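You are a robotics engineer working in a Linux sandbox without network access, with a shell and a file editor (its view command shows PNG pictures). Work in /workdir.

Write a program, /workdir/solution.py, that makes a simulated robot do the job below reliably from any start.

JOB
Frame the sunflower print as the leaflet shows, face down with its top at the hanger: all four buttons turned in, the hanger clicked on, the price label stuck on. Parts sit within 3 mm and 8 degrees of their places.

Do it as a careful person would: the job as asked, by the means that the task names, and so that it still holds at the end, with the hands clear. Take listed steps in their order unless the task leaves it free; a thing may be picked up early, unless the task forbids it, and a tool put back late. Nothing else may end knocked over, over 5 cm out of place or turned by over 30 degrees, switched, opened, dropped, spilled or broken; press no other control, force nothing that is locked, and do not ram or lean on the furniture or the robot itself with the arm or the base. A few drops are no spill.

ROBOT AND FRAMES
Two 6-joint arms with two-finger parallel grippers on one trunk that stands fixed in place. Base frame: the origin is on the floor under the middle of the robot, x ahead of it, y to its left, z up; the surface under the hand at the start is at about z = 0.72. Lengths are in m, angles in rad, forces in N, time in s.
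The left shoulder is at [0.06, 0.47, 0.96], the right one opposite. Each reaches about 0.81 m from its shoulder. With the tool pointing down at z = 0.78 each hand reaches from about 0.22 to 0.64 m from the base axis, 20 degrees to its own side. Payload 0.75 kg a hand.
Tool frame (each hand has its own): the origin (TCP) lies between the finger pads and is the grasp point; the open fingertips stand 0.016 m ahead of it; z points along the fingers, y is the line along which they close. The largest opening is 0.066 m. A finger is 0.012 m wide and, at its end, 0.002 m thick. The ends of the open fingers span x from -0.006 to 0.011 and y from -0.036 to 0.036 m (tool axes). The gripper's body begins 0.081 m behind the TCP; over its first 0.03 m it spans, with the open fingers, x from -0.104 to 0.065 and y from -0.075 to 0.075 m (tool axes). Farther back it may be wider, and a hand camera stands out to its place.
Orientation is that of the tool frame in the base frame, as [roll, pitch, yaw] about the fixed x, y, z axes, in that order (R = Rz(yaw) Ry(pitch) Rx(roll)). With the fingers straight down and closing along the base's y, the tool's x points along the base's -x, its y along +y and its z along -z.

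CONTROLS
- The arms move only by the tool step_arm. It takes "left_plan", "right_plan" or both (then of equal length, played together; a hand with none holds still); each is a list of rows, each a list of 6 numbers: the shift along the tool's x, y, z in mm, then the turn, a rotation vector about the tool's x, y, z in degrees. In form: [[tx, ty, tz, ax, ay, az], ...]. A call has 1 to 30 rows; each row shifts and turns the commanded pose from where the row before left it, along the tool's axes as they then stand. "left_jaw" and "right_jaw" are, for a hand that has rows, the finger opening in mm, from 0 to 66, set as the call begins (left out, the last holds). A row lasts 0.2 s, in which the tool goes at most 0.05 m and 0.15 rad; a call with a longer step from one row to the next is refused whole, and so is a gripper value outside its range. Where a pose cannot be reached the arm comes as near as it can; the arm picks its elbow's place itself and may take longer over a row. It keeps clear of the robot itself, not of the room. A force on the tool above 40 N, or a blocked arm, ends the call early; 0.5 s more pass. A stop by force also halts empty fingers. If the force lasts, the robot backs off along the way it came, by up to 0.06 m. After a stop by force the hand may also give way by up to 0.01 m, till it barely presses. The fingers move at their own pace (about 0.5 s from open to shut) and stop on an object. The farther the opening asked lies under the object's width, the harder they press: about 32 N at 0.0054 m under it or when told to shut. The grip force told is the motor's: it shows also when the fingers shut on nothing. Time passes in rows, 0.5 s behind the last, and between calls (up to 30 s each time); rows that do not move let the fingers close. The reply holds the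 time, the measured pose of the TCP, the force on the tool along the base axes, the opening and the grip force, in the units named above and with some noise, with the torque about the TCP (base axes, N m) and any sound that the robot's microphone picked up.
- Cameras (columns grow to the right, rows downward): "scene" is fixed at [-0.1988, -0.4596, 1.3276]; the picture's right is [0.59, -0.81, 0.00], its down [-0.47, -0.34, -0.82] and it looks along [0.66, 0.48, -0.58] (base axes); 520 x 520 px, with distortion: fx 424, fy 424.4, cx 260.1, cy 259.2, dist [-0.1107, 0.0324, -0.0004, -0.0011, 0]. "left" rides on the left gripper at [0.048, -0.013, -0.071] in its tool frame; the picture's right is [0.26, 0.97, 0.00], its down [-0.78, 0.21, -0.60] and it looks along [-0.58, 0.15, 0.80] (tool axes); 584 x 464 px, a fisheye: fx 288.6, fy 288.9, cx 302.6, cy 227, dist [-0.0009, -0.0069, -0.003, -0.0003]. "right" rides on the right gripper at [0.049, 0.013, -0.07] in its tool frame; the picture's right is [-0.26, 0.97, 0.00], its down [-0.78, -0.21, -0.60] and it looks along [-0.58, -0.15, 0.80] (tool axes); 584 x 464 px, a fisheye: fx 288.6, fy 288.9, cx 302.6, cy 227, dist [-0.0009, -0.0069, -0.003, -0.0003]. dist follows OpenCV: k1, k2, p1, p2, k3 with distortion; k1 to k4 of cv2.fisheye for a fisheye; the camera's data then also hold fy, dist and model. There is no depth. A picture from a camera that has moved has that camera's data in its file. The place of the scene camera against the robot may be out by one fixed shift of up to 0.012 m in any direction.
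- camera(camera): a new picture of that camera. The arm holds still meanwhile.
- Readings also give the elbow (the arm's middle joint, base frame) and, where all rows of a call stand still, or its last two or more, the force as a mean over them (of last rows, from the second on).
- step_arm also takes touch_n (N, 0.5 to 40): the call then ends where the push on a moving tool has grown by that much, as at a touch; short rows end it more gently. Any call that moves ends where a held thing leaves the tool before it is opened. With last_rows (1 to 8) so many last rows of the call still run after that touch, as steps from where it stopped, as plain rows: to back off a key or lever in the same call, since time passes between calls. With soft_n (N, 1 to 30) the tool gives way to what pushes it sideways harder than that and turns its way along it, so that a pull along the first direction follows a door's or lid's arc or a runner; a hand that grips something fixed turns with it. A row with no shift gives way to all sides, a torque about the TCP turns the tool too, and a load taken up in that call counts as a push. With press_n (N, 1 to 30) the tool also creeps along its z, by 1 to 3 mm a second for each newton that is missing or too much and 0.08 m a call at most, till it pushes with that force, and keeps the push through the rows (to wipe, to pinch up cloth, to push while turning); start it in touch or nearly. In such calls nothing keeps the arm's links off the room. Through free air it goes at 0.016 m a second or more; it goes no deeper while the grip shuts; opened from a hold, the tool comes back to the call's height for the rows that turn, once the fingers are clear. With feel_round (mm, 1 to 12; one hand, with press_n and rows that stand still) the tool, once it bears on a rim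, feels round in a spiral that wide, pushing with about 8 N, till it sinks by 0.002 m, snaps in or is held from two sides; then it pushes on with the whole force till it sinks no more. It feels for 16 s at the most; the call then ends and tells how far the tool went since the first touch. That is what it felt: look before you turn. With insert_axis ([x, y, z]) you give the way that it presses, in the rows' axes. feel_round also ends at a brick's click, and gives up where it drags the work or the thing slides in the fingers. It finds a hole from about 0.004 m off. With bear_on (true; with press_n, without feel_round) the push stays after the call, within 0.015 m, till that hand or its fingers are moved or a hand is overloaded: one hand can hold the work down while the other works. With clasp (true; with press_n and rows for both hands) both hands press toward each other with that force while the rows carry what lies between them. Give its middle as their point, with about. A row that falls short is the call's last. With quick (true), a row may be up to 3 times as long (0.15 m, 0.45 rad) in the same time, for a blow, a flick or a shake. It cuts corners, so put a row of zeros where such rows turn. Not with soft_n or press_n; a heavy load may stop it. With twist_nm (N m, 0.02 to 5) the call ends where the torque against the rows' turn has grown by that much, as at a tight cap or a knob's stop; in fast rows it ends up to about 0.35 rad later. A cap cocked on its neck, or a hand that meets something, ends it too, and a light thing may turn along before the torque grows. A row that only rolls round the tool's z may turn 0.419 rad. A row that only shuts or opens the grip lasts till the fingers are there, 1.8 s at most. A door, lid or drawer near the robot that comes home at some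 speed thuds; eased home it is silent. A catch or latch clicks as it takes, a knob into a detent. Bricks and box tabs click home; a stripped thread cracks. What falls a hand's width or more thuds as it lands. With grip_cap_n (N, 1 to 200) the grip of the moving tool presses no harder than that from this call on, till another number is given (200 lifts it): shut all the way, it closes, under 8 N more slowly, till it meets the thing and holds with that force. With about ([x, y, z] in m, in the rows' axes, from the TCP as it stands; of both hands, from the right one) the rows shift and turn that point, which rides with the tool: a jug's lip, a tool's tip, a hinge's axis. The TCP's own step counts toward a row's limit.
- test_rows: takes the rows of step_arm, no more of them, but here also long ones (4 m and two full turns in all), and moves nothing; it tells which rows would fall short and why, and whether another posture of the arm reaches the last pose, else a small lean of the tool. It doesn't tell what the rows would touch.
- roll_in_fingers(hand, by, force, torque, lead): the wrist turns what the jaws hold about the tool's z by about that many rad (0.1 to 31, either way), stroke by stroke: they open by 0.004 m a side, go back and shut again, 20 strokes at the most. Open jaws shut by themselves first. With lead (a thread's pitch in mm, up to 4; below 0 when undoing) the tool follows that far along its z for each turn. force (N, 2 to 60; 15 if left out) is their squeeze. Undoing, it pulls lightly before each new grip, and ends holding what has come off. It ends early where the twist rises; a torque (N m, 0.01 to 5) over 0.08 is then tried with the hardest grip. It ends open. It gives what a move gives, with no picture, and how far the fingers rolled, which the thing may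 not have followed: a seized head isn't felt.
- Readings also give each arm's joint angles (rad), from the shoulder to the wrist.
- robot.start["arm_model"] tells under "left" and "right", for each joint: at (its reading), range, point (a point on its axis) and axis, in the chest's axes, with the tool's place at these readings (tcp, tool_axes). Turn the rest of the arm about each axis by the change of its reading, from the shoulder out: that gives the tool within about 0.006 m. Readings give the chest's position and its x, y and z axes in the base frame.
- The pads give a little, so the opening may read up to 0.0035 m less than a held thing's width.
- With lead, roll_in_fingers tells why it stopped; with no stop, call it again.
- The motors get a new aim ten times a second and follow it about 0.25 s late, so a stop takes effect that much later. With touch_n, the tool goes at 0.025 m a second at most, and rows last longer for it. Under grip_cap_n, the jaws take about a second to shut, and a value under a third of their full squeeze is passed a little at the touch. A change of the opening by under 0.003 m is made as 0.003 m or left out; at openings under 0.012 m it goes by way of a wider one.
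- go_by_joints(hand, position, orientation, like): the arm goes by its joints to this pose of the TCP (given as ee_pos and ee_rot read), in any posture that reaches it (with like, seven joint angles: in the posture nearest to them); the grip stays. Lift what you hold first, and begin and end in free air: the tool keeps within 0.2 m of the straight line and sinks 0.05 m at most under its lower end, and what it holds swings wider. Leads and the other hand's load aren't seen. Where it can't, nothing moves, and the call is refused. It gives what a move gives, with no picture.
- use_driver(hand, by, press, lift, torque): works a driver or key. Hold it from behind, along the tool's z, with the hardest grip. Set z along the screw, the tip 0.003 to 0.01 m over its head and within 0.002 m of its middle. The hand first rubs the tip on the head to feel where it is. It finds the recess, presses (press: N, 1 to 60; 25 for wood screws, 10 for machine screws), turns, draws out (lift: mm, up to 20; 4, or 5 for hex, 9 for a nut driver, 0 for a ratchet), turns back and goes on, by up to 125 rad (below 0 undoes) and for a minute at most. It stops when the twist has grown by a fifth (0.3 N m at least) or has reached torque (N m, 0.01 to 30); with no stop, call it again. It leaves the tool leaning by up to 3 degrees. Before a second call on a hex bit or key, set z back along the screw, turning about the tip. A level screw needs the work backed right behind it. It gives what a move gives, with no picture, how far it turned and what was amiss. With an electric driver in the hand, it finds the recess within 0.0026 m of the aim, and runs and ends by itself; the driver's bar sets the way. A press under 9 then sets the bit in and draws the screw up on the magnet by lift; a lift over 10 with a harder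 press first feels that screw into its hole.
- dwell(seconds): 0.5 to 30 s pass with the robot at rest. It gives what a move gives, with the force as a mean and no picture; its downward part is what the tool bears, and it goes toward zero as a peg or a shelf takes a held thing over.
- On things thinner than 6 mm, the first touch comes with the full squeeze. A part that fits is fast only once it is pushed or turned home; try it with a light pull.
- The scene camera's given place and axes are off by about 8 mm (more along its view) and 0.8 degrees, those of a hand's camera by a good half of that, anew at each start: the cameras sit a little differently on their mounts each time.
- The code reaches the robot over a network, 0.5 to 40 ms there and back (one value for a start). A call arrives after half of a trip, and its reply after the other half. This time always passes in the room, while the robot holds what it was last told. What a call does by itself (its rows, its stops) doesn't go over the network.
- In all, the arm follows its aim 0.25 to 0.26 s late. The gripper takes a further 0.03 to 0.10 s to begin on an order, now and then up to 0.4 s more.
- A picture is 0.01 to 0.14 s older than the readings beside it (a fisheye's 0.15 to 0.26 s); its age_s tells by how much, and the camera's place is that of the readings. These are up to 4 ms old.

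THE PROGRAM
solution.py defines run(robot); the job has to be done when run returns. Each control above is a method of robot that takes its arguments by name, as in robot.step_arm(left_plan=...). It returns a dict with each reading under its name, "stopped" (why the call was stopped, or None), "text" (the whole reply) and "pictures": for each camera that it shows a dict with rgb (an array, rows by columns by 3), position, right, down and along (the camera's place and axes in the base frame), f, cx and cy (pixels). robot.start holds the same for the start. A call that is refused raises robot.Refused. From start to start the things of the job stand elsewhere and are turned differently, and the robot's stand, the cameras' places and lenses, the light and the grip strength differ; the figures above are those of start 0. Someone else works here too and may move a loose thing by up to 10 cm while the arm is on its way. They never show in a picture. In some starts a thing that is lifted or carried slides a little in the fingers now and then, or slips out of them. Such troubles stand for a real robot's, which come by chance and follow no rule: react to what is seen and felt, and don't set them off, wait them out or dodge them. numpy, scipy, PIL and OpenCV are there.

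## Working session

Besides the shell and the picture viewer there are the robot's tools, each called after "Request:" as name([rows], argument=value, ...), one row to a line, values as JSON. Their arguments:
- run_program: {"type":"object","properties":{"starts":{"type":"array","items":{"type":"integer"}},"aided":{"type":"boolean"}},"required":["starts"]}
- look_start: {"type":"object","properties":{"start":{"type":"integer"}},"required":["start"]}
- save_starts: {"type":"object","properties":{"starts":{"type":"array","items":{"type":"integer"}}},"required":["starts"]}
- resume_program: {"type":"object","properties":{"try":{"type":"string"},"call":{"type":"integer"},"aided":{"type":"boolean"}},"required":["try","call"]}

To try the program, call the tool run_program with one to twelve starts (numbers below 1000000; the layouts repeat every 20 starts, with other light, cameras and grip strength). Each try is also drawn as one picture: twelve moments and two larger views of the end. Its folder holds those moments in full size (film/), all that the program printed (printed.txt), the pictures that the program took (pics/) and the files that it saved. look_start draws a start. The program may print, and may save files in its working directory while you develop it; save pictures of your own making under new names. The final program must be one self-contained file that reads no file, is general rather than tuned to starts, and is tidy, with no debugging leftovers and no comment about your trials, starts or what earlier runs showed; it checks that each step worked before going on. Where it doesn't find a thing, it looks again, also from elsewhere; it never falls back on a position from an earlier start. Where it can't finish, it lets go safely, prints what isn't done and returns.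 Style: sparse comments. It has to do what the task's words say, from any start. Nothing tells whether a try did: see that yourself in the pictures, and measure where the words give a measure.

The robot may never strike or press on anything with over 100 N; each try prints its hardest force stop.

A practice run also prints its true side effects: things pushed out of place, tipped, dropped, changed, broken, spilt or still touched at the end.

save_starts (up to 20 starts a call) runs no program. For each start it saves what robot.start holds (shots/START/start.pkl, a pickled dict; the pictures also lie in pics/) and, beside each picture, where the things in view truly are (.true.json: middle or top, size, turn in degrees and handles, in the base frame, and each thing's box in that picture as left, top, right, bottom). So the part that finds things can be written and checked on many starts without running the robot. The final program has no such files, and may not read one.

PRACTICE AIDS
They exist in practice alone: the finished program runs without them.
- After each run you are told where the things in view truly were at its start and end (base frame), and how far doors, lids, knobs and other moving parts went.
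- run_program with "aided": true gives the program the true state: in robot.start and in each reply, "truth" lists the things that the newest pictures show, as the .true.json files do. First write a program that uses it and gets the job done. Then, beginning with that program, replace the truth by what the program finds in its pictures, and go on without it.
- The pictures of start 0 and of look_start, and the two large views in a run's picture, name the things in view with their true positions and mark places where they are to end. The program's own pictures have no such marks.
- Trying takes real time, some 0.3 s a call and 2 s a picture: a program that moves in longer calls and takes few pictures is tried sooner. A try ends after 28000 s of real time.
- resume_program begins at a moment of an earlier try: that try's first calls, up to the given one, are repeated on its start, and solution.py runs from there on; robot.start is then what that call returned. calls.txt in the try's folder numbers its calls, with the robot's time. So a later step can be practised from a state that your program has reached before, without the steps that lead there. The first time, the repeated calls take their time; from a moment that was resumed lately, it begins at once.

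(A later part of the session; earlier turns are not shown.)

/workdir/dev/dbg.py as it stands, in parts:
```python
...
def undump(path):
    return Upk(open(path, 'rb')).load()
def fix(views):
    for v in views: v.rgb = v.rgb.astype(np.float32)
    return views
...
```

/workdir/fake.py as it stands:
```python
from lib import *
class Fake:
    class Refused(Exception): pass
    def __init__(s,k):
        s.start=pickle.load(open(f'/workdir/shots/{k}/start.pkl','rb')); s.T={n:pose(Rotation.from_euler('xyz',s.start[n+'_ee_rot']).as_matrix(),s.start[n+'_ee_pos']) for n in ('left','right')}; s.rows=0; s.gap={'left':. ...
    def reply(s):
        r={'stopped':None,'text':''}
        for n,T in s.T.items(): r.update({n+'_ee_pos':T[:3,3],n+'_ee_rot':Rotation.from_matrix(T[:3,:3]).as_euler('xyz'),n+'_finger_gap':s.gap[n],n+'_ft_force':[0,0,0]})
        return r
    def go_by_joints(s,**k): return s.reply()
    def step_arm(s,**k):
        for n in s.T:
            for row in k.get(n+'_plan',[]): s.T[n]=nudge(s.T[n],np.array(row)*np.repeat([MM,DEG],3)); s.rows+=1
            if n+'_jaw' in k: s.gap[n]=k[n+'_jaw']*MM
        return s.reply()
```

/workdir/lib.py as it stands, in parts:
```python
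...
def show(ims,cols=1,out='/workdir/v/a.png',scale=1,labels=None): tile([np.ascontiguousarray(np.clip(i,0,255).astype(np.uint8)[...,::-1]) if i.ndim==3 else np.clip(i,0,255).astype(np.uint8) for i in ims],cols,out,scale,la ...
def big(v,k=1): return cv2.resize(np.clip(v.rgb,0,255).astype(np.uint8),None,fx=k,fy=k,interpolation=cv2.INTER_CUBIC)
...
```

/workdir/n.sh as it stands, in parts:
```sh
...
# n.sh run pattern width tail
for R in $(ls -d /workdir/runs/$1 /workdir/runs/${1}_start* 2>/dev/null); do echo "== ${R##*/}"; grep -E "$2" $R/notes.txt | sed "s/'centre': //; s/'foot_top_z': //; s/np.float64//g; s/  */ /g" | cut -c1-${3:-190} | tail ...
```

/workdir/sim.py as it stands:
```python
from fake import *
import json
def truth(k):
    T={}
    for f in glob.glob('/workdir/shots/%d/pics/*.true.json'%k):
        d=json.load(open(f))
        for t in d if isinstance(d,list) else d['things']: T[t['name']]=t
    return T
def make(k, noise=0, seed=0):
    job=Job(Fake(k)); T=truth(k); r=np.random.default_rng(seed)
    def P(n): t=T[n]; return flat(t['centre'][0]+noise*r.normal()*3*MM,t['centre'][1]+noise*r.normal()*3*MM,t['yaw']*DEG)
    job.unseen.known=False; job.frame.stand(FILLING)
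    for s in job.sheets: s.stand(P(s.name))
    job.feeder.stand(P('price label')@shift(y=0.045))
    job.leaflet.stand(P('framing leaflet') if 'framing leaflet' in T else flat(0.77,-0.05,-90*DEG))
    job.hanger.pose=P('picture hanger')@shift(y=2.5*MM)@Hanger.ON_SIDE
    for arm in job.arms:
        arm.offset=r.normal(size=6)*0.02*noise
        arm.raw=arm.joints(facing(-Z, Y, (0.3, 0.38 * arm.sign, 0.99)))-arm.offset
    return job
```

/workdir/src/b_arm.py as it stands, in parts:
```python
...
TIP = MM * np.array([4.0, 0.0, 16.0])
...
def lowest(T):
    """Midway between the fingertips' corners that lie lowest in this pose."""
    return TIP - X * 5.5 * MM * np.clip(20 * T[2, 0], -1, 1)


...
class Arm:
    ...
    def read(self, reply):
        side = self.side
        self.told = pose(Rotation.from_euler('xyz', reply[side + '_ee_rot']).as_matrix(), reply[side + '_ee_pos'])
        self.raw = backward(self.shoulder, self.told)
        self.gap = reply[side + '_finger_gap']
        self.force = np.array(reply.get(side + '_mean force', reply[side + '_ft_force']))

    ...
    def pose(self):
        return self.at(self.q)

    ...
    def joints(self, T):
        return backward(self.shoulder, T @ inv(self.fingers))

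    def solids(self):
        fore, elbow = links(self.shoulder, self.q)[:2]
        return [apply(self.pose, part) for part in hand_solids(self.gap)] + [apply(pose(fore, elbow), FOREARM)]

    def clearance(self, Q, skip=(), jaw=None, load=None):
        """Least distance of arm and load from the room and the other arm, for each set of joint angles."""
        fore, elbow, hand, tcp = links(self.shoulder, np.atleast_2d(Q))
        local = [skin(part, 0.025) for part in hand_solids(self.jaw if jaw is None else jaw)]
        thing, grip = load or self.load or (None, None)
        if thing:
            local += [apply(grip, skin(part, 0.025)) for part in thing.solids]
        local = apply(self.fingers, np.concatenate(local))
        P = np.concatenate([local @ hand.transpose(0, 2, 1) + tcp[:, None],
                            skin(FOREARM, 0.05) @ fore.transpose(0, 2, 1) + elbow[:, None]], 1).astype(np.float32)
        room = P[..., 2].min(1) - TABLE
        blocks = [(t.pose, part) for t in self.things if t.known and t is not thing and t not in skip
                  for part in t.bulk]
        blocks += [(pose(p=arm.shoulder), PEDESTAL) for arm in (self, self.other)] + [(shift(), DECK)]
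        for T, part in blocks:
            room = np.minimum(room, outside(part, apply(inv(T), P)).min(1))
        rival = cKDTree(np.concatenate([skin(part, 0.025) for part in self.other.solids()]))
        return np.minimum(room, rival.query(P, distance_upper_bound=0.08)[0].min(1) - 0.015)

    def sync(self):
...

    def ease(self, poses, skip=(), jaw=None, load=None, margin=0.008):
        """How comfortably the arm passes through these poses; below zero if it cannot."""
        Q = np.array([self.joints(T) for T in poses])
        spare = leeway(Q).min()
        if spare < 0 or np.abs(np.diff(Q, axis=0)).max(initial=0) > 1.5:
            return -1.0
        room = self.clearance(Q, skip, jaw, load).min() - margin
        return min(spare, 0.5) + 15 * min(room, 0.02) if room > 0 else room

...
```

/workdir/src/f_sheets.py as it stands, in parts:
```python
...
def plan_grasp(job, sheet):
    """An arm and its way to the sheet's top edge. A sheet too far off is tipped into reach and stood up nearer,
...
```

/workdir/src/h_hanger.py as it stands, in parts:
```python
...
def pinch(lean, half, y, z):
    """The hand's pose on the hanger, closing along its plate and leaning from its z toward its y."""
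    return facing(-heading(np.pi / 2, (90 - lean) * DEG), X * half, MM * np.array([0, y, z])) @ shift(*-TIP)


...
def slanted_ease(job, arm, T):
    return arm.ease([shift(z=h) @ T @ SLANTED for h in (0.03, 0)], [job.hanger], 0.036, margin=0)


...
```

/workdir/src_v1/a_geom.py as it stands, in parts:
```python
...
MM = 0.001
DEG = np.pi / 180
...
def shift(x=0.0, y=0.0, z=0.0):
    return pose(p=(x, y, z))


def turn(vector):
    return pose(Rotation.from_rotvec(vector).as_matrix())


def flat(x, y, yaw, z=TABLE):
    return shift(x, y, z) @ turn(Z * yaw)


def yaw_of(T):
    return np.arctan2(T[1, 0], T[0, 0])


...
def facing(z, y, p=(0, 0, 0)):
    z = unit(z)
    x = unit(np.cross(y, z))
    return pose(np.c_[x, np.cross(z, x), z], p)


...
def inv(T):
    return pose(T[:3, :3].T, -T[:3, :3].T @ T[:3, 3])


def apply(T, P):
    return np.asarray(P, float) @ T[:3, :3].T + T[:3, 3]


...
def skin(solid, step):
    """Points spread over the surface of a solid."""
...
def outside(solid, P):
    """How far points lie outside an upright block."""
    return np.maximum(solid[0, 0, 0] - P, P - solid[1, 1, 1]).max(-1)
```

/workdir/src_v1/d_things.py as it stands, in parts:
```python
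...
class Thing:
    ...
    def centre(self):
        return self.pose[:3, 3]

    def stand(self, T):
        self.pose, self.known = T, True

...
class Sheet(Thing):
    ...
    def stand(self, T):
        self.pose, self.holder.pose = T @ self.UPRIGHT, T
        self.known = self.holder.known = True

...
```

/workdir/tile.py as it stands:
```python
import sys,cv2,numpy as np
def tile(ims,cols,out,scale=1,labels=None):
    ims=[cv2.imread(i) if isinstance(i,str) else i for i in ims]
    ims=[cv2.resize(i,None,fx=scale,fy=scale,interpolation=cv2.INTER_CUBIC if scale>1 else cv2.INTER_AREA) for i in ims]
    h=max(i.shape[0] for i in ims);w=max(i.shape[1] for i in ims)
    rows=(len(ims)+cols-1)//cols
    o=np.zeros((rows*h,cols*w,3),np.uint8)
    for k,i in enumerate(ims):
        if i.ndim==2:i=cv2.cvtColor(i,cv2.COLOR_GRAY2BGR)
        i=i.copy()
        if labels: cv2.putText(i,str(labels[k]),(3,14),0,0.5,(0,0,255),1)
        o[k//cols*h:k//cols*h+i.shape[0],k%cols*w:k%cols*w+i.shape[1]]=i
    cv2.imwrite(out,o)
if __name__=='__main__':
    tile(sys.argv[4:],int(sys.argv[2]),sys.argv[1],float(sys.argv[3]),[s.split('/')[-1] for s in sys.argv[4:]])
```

View /workdir/v/a.png

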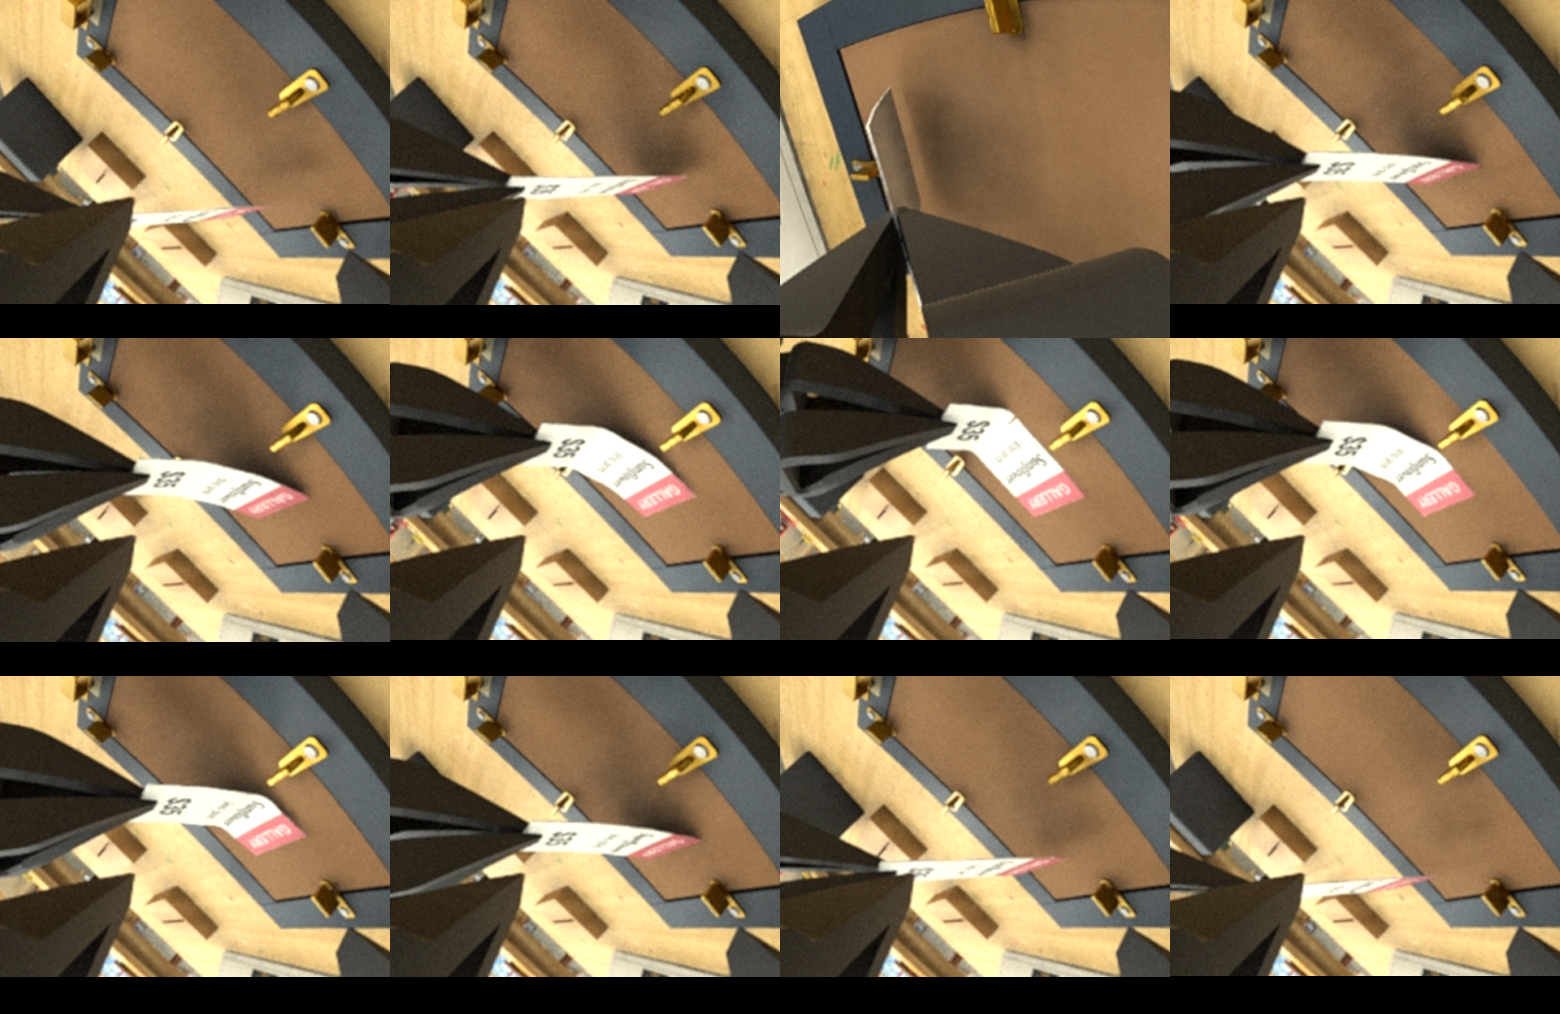

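```bash
cd /workdir && python - <<'E'
def sub(path, old, new):
    s = open(path).read(); assert s.count(old) == 1, (path, old, s.count(old)); open(path, 'w').write(s.replace(old, new))
sub('src/b_arm.py', "def clearance(self, Q, skip=(), jaw=None, load=None):", "def clearance(self, Q, skip=(), jaw=None, alone=False):")
sub('src/b_arm.py', "thing, grip = load or self.load or (None, None)", "thing, grip = self.load or (None, None)")
sub('src/b_arm.py', '''        rival = cKDTree(np.concatenate([skin(part, 0.025) for part in self.other.solids()]))
        return np.minimum(room, rival.query(P, distance_upper_bound=0.08)[0].min(1) - 0.015)
''', '''        if alone:
            return room
        return np.minimum(room, self.other.hull().query(P, distance_upper_bound=0.08)[0].min(1) - 0.015)
''')
sub('src/b_arm.py', '''    def clearance(self''', '''    def hull(self):
        return cKDTree(np.concatenate([skin(part, 0.025) for part in self.solids()]))

    def clearance(self''')
sub('src/b_arm.py', "        rival = cKDTree(np.concatenate([skin(part, 0.025) for part in self.other.solids()]))\n        options = []", "        rival, options = self.other.hull(), []")
sub('src/b_arm.py', "def ease(self, poses, skip=(), jaw=None, load=None, margin=0.008):", "def ease(self, poses, skip=(), jaw=None, margin=0.008):")
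sub('src/b_arm.py', "room = self.clearance(Q, skip, jaw, load).min() - margin", "room = self.clearance(Q, skip, jaw, alone=True).min() - margin")
E
cat > t39.py <<'E'
from lib import *
for k in (102,103,105,108):
    job,_,_=undump('runs/054_start%d/hung.pkl'%k); frame=job.frame; out=[]
    spots=[np.array([0, y * MM, frame.floor]) for y in (31, -31)]
    for arm, lean, half in itertools.product(job.arms, (0, 15, 25, 35,45), (1, -1)):
        touch = turn(X * lean * DEG) @ facing(-Z, X * half)
        touch = touch @ shift(*-lowest(touch))
        poses = [frame.pose @ shift(*spot + Z * h) @ touch for spot in spots for h in (0.04, 0)]
        out.append('%s%d%+d:%.3f'%(arm.side[0],lean,half,arm.ease(poses, [frame], 0.026, margin=0)))
    print(k, frame.centre.round(3), job.leaflet.centre.round(3), *[o for o in out if '-1.000' not in o])
for k in (104,106):
    job,_,_=undump('runs/054_start%d/hung.pkl'%k); frame=job.frame; hanger=job.hanger; arm=job.left
    print(k, frame.centre, hanger.centre, yaw_of(hanger.pose)/DEG, slanted_ease(job,arm,hanger.pose))
    for half in (1,-1):
        hold = pinch(90, half, -2.5, 0.75)
        print(half,[round(float(arm.ease([shift(z=h) @ hanger.pose @ hold], [hanger], 0.056, margin=0)),3) for h in (0.03,0)], arm.joints(hanger.pose@hold))
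    for x, y, yaw in itertools.product((0.39, 0.41), (0.15, 0.17), (-90, -75)):
        goal = flat(x, y + job.frame.centre[1], yaw * DEG) @ hanger.ON_SIDE
        print('  ',x,y,yaw,[round(float(arm.ease([shift(z=h) @ goal @ pinch(90, half, -2.5, 0.75) for h in (0.03, 0)], [hanger], 0.056, margin=0)),3) for half in (1,-1)], round(float(slanted_ease(job, arm, goal)),3))
E
python t39.py
```

```text
102 [0.478 0.016 0.722] [ 0.785 -0.08   0.72 ] l25+1:0.257 l35+1:0.309 l35-1:0.302 l45+1:0.244 l45-1:0.318 r45+1:0.187 r45-1:0.266
103 [0.483 0.023 0.721] [ 0.775 -0.09   0.72 ] l25+1:0.235 l35+1:0.277 l35-1:0.278 l45+1:0.208 l45-1:0.287 r45+1:0.168
105 [0.482 0.045 0.72 ] [0.77  0.005 0.72 ] l25+1:0.265 l25-1:0.272 l35+1:0.282 l35-1:0.295 l45+1:0.207 l45-1:0.285
108 [0.481 0.01  0.722] [ 0.755 -0.065  0.72 ] l35+1:0.275 l35-1:0.270 l45+1:0.231 l45-1:0.289 r45+1:0.217 r45-1:0.269
104 [0.4789 0.0019 0.7197] [0.3067 0.2169 0.7223] -42.06272497850007 -0.010056722879409785
1 [0.681, -0.0] [-0.817   0.5115  2.086   0.0128  0.5478  1.4767]
-1 [0.67, -0.0] [-0.7836  0.5082  2.0933 -0.0132  0.5367 -1.6093]
   0.39 0.15 -90 [0.48, 0.462] 0.399
   0.39 0.15 -75 [0.477, 0.465] 0.461
   0.39 0.17 -90 [0.512, 0.494] 0.386
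   0.39 0.17 -75 [0.509, 0.496] 0.491
   0.41 0.15 -90 [0.446, 0.426] 0.379
   0.41 0.15 -75 [0.442, 0.428] 0.444
   0.41 0.17 -90 [0.478, 0.458] 0.365
   0.41 0.17 -75 [0.475, 0.461] 0.474
106 [0.4802 0.0108 0.7201] [0.3999 0.1219 0.7223] -96.2854705285361 -0.0003666877746582031
1 [0.52, -0.003] [-0.8042  0.784   1.4948  0.0008  0.862   2.4473]
-1 [0.5, -0.004] [-0.7925  0.8034  1.4538 -0.0008  0.8852 -0.6816]
   0.39 0.15 -90 [0.492, 0.476] 0.4
   0.39 0.15 -75 [0.49, 0.478] 0.47
   0.39 0.17 -90 [0.523, 0.507] 0.388
   0.39 0.17 -75 [0.521, 0.508] 0.499
   0.41 0.15 -90 [0.458, 0.44] 0.38
   0.41 0.15 -75 [0.455, 0.442] 0.453
   0.41 0.17 -90 [0.489, 0.471] 0.366
   0.41 0.17 -75 [0.486, 0.473] 0.482
```

```bash
cd /workdir && for s in 100 101 102 103 105 108; do n=$(grep -n "dumped hanger_taken" runs/054_start$s/notes.txt | cut -d: -f1); echo == $s; tail -n +$n runs/054_start$s/notes.txt | sed '/dumped hung/,$d' | grep -E 'watch|settle|placed|dab|true in' | sed "s/np.float64//g; s/  */ /g; s/true in frame picture hanger/T/; s/ frame .*//; s/watch \(\[[^]]*\]\) \[[^]]*\] to seat/w \1/" | awk '/settle/{printf "s%s ", $4; next} / T /{print " T" $4,$5,$6,$7,$8,$9; next} {$1="";$2="";printf "%s", $0}' | cut -c1-150; done; python -c "
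import json,glob
for f in glob.glob('/workdir/shots/0/pics/*scene*.true.json'):
    d=json.load(open(f))
    for t in d if isinstance(d,list) else d['things']:
        if 'hanger' in t['name']: print(t)"
```

```text
== 100
  w [0.86 0.97] [ -0.9 -0.2 33. -50.3 -4. -5.3] T[ 1.2 -91.2 51. ] 180.000
s0.206   w [0.85 0.97] [ -0.4 -0.2 12.2 -34.5 -7.2 2.2] T[ 0.2 -91.1 30. ] 180.000
s0.231   w [0.85 0.98] [-0.3 -0.4 8.3 2.9 -1.8 4.6] T[ 0.2 -91.1 26. ] 180.000
s0.329 s1.092   w [0.84 0.98] [-0.6 -0.2 3.1 -0.5 1. 0.5] T[ 1.2 -91.2 21. ] 180.000
  placed [0.86 0.96] [-0.4 -0.1 1.4 26.5 7.4 11.3] T[ 1.2 -92.2 20. ] 180.000
  dab [6.2, -11.1, 17.2] [-0.1263 -0.5556 -2.2952] heard: snap T[ 0.2 -92.1 18. ] 180.000
== 101
  w [0.95 0.99] [ 0.8 5.2 29.9 -81.9 19.6 -5.1] T[ -1.8 -97.1 48. ] 180.000
s3.089   w [0.97 0.97] [ 1.8 1. 11.2 -16.7 -5.9 3.6] T[ -2.5 -93.1 28. ] 180.000
s0.990   w [0.98 0.98] [ -0.2 0.9 7.4 -10.9 -0.5 2.9] T[ -0.5 -93.2 25. ] 180.000
s1.271 s1.845   w [0.98 0.95] [-0.4 -0.4 2.5 2. 3.8 -7. ] T[ 0.6 -91.3 20. ] 180.000
  placed [0.98 0.94] [-0.1 -0.2 1.2 8. 17.3 6.4] T[ 0.6 -91.3 20. ] 180.000
  dab [1.5, -2.2, 15.2] [ 0.3125 0.8016 -2.019 ] heard: snap T[ 0.6 -91.3 18. ] 180.000
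== 102
  w [0.94 0.98] [ 0.3 0.8 28. -53.2 11.9 -0.7] T[ -0.9 -93.1 46. ] 179.000
s0.375   w [0.99 0.99] [ 0.3 -0.3 12.7 -27.3 -13.9 -4.9] T[ -0.8 -91.1 30. ] 179.000
s1.033   w [0.99 0.97] [ -0. 1. 8.9 5.4 -14.8 -7.3] T[ 0.2 -92.1 26. ] 179.000
s1.500 s0.481   w [0.98 0.93] [ 0. -0.3 2.6 -20.1 5.3 0.6] T[ -0.8 -92.1 20. ] 180.000
  placed [0.96 0.96] [ 0.1 -0.1 1.4 0.4 20.6 0.3] T[ -0.8 -92.1 20. ] 179.000
  dab [5.0, -6.0, 15.8] [ 0.5431 1.3163 -1.4391] heard: snap T[ -0.8 -92.1 18. ] 179.000
== 103
  w [0.97 0.89] [ 3.9 2.3 29.3 -75.3 14.4 0.4] T[ -6.2 -94.1 47. ] 180.000
s0.493   w [0.98 0.86] [ 0. -0.6 12.4 -17.4 -10.2 0.6] T[ -1.6 -90.7 30. ] 180.000
s1.447   w [0.97 0.88] [-0.3 0.2 7.3 7.6 -4.4 0.9] T[ -0.2 -91.7 24. ] 180.000
s1.183 s0.865   w [0.96 0.97] [ -0.4 -0.2 2.7 -11.5 -1.8 -5.1] T[ -0.2 -91.7 20. ] 180.000
  placed [0.99 0.97] [ 0.4 -0.2 1.2 -32.9 9.6 -9.4] T[ -0.2 -91.7 20. ] 179.000
  dab [1.4, -3.0, 16.6] [ 0.3379 -1.936 -2.2143] heard: snap T[ -0.2 -91.7 18. ] 179.000
== 105
  w [0.98 0.98] [ 1.5 0.7 27.1 -81.1 -8.1 -2. ] T[ -0.5 -92.4 45. ] 180.000
s0.393   w [0.98 0.92] [ 0. 0.3 12.5 -43.2 -14. -2.7] T[ 1.7 -92. 30. ] 180.000
s2.190   w [0.98 0.95] [-1. -0.4 9.2 13.8 4.9 -1.2] T[ 2.2 -90.1 28. ] 180.000
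s4.064 s3.508   w [0.97 0.96] [ -1.6 -0.8 7.6 35.9 -13.4 6.5] T[ 2. -91.1 25. ] 180.000
  placed [0.97 0.98] [ 0.2 -0.5 1.1 -35.9 13.7 8.9] T[ -0.2 -91.5 20. ] 180.000
  dab [-1.2, -0.6, 16.1] [-0.6797 -0.9607 -2.2491] heard: snap T[ -0.2 -91.5 18. ] 180.000
== 108
  w [0.93 0.96] [ 0.5 -2.1 28.6 -80.8 -2.2 3.4] T[ 0.2 -89.4 46. ] 180.000
s2.300   w [0.98 0.98] [ 0.3 0.4 9.9 -30.2 -22.4 -5. ] T[ -0. -92.3 28. ] 179.000
s0.857   w [0.98 0.97] [-0.5 0.6 8.7 -7.3 8.5 1.5] T[ -0. -92.3 26. ] 179.000
s2.490 s4.611   w [0.98 0.97] [ -2. -1.3 7.2 -39.7 5.1 -2.8] T[ 1.1 -90.4 25. ] 179.000
  placed [0.99 0.93] [-1.3 -1.5 6.6 -4.4 16.3 2.1] T[ 1.1 -90.4 25. ] 179.000
  dab [-7.8, 9.9, -0.1] [ 5.4979 4.8352 -12.7976] T[ 1.1 -90.4 25. ] 179.000
{'name': 'picture hanger', 'centre': [0.364, 0.143, 0.725], 'size': [0.04, 0.01, 0.017], 'yaw': 173.0, 'tilt': 90, 'foot_top_z': [0.72, 0.73], 'box': [194, 260, 207, 271]}
{'name': 'hanger block', 'centre': [0.34, 0.29, 0.729], 'size': [0.07, 0.044, 0.018], 'yaw': -90.0, 'tilt': 0, 'foot_top_z': [0.72, 0.738], 'box': [135, 237, 167, 259]}
```

```bash
cd /workdir && cat > t40.py <<'E'
from sim import *
import sys
def note(*a): pass
for k in (7,8,9,11,12,13,14,15,17,19):
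    job=make(k); 
    if k==14: job.leaflet.stand(flat(0.85,0,-90*DEG))
    for s in job.sheets:
        try: arm,hold,way,drag=plan_grasp(job,s)
        except Trouble: print(k,'FAIL'); continue
        s.known=False; job.frame.filled.append(s)
        if drag<30: continue
        holder=s.holder; holder.pose=holder.pose@shift(y=-drag*MM); out=[]
        for half, lean in itertools.product((1, -1), (20, 30, 40, 50,60)):
            touch = shift(y=0.016, z=0.022) @ turn(X * lean * DEG) @ facing(-Z, X * half)
            touch = touch @ shift(*-lowest(touch))
            poses = [holder.pose @ shift(y=y, z=z) @ touch for y, z in ((0, 0.04), (0, 0.006), (0.004, -0.004), (drag*MM, -0.004), (drag*MM - 0.01, 0.04))]
            out.append('%d%+d:%.2f'%(lean,half,arm.ease(poses, [holder], 0)))
        print(k,s.name[:5],arm.side,drag,*[o for o in out if '-1.00' not in o])
E
python t40.py; tail -5 runs/054_start109/notes.txt | cut -c1-200
```

```text
plan left (0, 1, 0, 0, 0)
plan right (0, -1, 0, 0, 0)
plan left (0, -1, 3, 6, 6)
plan right (-15, -1, 18, 30, 84)
7 backi right 84 50+1:-0.02 60+1:-0.03 50-1:-0.00 60-1:-0.01
plan left (0, 1, 0, 0, 0)
plan right (0, -1, 0, 0, 0)
plan left (0, 1, 9, 15, 36)
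8 sunfl left 36 20+1:0.23 30+1:0.32 60+1:-0.03 20-1:0.20 30-1:0.32 60-1:0.14
plan right (0, -1, 0, 0, 0)
plan left (0, 1, 0, 0, 0)
plan right (0, -1, 0, 0, 0)
plan left (0, 1, 0, 0, 0)
plan right (-15, -1, 12, 18, 48)
9 backi right 48
plan left (0, 1, 0, 0, 0)
plan right (0, -1, 0, 0, 0)
plan left (0, 1, 0, 0, 0)
plan right (0, 1, 9, 12, 30)
11 backi right 30 20-1:-0.00 30-1:0.22
plan left (0, 1, 0, 0, 0)
plan right (0, -1, 0, 0, 0)
plan left (0, 1, 0, 0, 0)
plan right (0, 1, 15, 27, 78)
12 backi right 78
plan left (0, 1, 0, 0, 0)
plan right (0, -1, 0, 0, 0)
plan left (0, 1, 0, 0, 0)
plan right (0, -1, 12, 21, 60)
13 backi right 60 30+1:0.21 60+1:-0.03 30-1:0.22 60-1:-0.02
plan left (0, 1, 0, 0, 0)
plan right (0, -1, 0, 0, 0)
plan left (15, 1, 6, 12, 24)
plan right (-15, -1, 15, 30, 84)
14 backi right 84
plan left (0, 1, 0, 0, 0)
plan right (0, -1, 0, 0, 0)
plan left (0, 1, 0, 0, 0)
plan right (0, 1, 18, 33, 96)
15 backi right 96
plan left (0, 1, 0, 0, 0)
plan right (0, -1, 0, 0, 0)
plan left (0, 1, 0, 0, 0)
plan right (-15, -1, 6, 9, 18)
plan left (0, 1, 0, 0, 0)
plan right (0, -1, 0, 0, 0)
plan left (0, 1, 0, 0, 0)
plan right (-15, -1, 3, 3, 0)
[344 648s] inspect [0.96 1.  ] [1. 1. 1. 1. 1. 1.] xy [ 0.4 -0.3] z [ 0.5 -0.2 -0.1  0.6] frame [411.2   5.8 720.6]
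[344 648s]   true in frame backing board [ 1.  0. 13.] 0.000 0 [0.732, 0.735] [0.407, 0.007, 0.728] -91.000
[351 662s] CRASH Trouble the right arm cannot follow that line [('lay_sheet', 1448), ('put_back', 1316), ('through', 321)]
[351 662s] dumped kept
[351 662s] dumped lags
```

```bash
cd /workdir && rm -f v/a.png; python - <<'E'
from lib import *
import json
for f in glob.glob('/workdir/shots/0/pics/*scene*.true.json'):
    d=json.load(open(f))
    for t in d if isinstance(d,list) else d['things']:
        if 'holder' in t['name']: print(t); break
ims=[]
for run in ('054_start107','054_start109'):
    K = undump('runs/%s/kept.pkl'%run)
    for v,th,n in K:
        if len(th)==1 and th[0].name=='backing board':
            fix([v]); ims.append(big(v,1))
            break
    v=[v for v,th,n in K if len(th)==1 and th[0].name=='backing board'][-1]; fix([v]); ims.append(big(v,1))
show(ims,2)
E
```

```text
{'name': 'sheet holder', 'centre': [0.486, -0.244, 0.731], 'size': [0.124, 0.068, 0.022], 'yaw': -73.0, 'tilt': 0, 'foot_top_z': [0.72, 0.742], 'box': [340, 279, 404, 318]}
```

View /workdir/v/a.png

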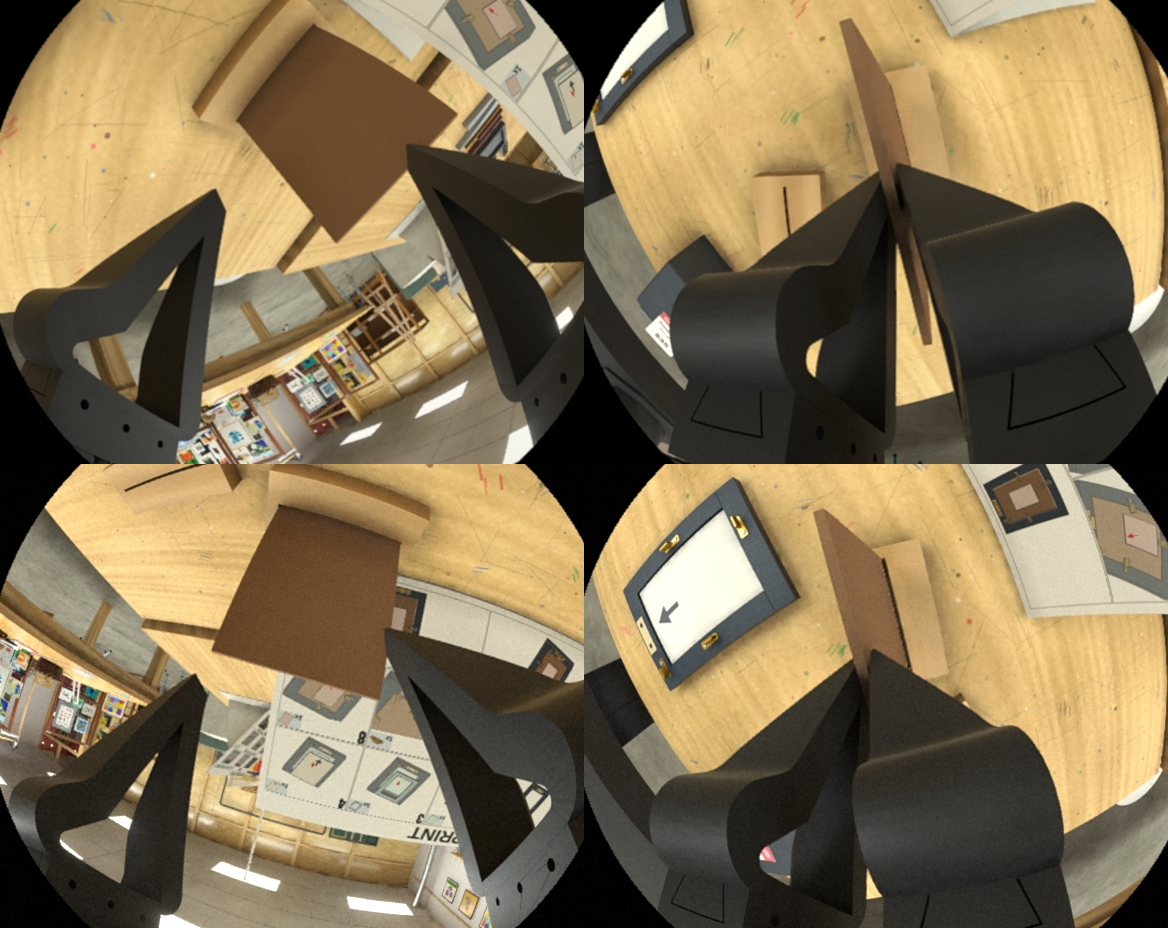

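```bash
cd /workdir && cat > t40.py <<'E'
from sim import *
import sys, lib
lib.note=lambda *a: None
for k in (7,8,9,11,12,13,14,15,17,19):
    job=make(k); 
    if k==14: job.leaflet.stand(flat(0.85,0,-90*DEG))
    for s in job.sheets:
        try: arm,hold,way,drag=plan_grasp(job,s)
        except Trouble: print(k,'FAIL'); continue
        s.known=False; job.frame.filled.append(s)
        if drag<30: continue
        holder=s.holder; holder.pose=holder.pose@shift(y=-drag*MM); out=[]
        gap=min(outside(o.holder.bulk[0],apply(inv(o.holder.pose)@holder.pose,skin(holder.bulk[0],0.01)*(1,1,0)+Z*0.011)).min() for o in job.sheets if o is not s)
        for half, lean in itertools.product((1, -1), (10,20, 30, 40, 50)):
            touch = shift(y=-0.04, z=0.014) @ turn(X * lean * DEG) @ facing(-Z, X * half)@ shift(*-TIP)
            poses = [holder.pose @ shift(y=y, z=z) @ touch for y, z in ((-0.006, 0.04), (-0.006, 0), (drag*MM-0.02, 0), (drag*MM - 0.03, 0.04))]
            out.append('%d%+d:%.2f'%(lean,half,arm.ease(poses, [holder], 0.05,margin=0)))
        print(k,s.name[:5],arm.side,drag,round(gap/MM),*[o for o in out if '-1.00' not in o])
E
python t40.py
```

```text
7 backi right 84 36 20+1:0.16 30+1:0.26 40+1:-0.00 50+1:-0.01 20-1:0.13 30-1:0.23 40-1:0.23 50-1:0.19
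8 sunfl left 36 62 10+1:0.28 20+1:0.36 50+1:-0.01 10-1:0.43 20-1:0.45 30-1:0.18 50-1:0.10
9 backi right 48 31 20+1:0.26 30+1:0.30 40+1:-0.01 50+1:-0.01 20-1:0.25 30-1:0.29 40-1:0.29 50-1:-0.00
11 backi right 30 -6 10-1:-0.00 20-1:-0.00
12 backi right 78 -11 10-1:-0.01 20-1:-0.01
13 backi right 60 6 10+1:0.12 20+1:0.16 50+1:-0.03 10-1:0.26 20-1:0.38
14 backi right 84 19 20+1:0.16 30+1:0.19 40+1:-0.00 50+1:-0.01 20-1:0.14 30-1:0.20 40-1:0.19 50-1:-0.00
15 backi right 96 2 20-1:-0.01
```

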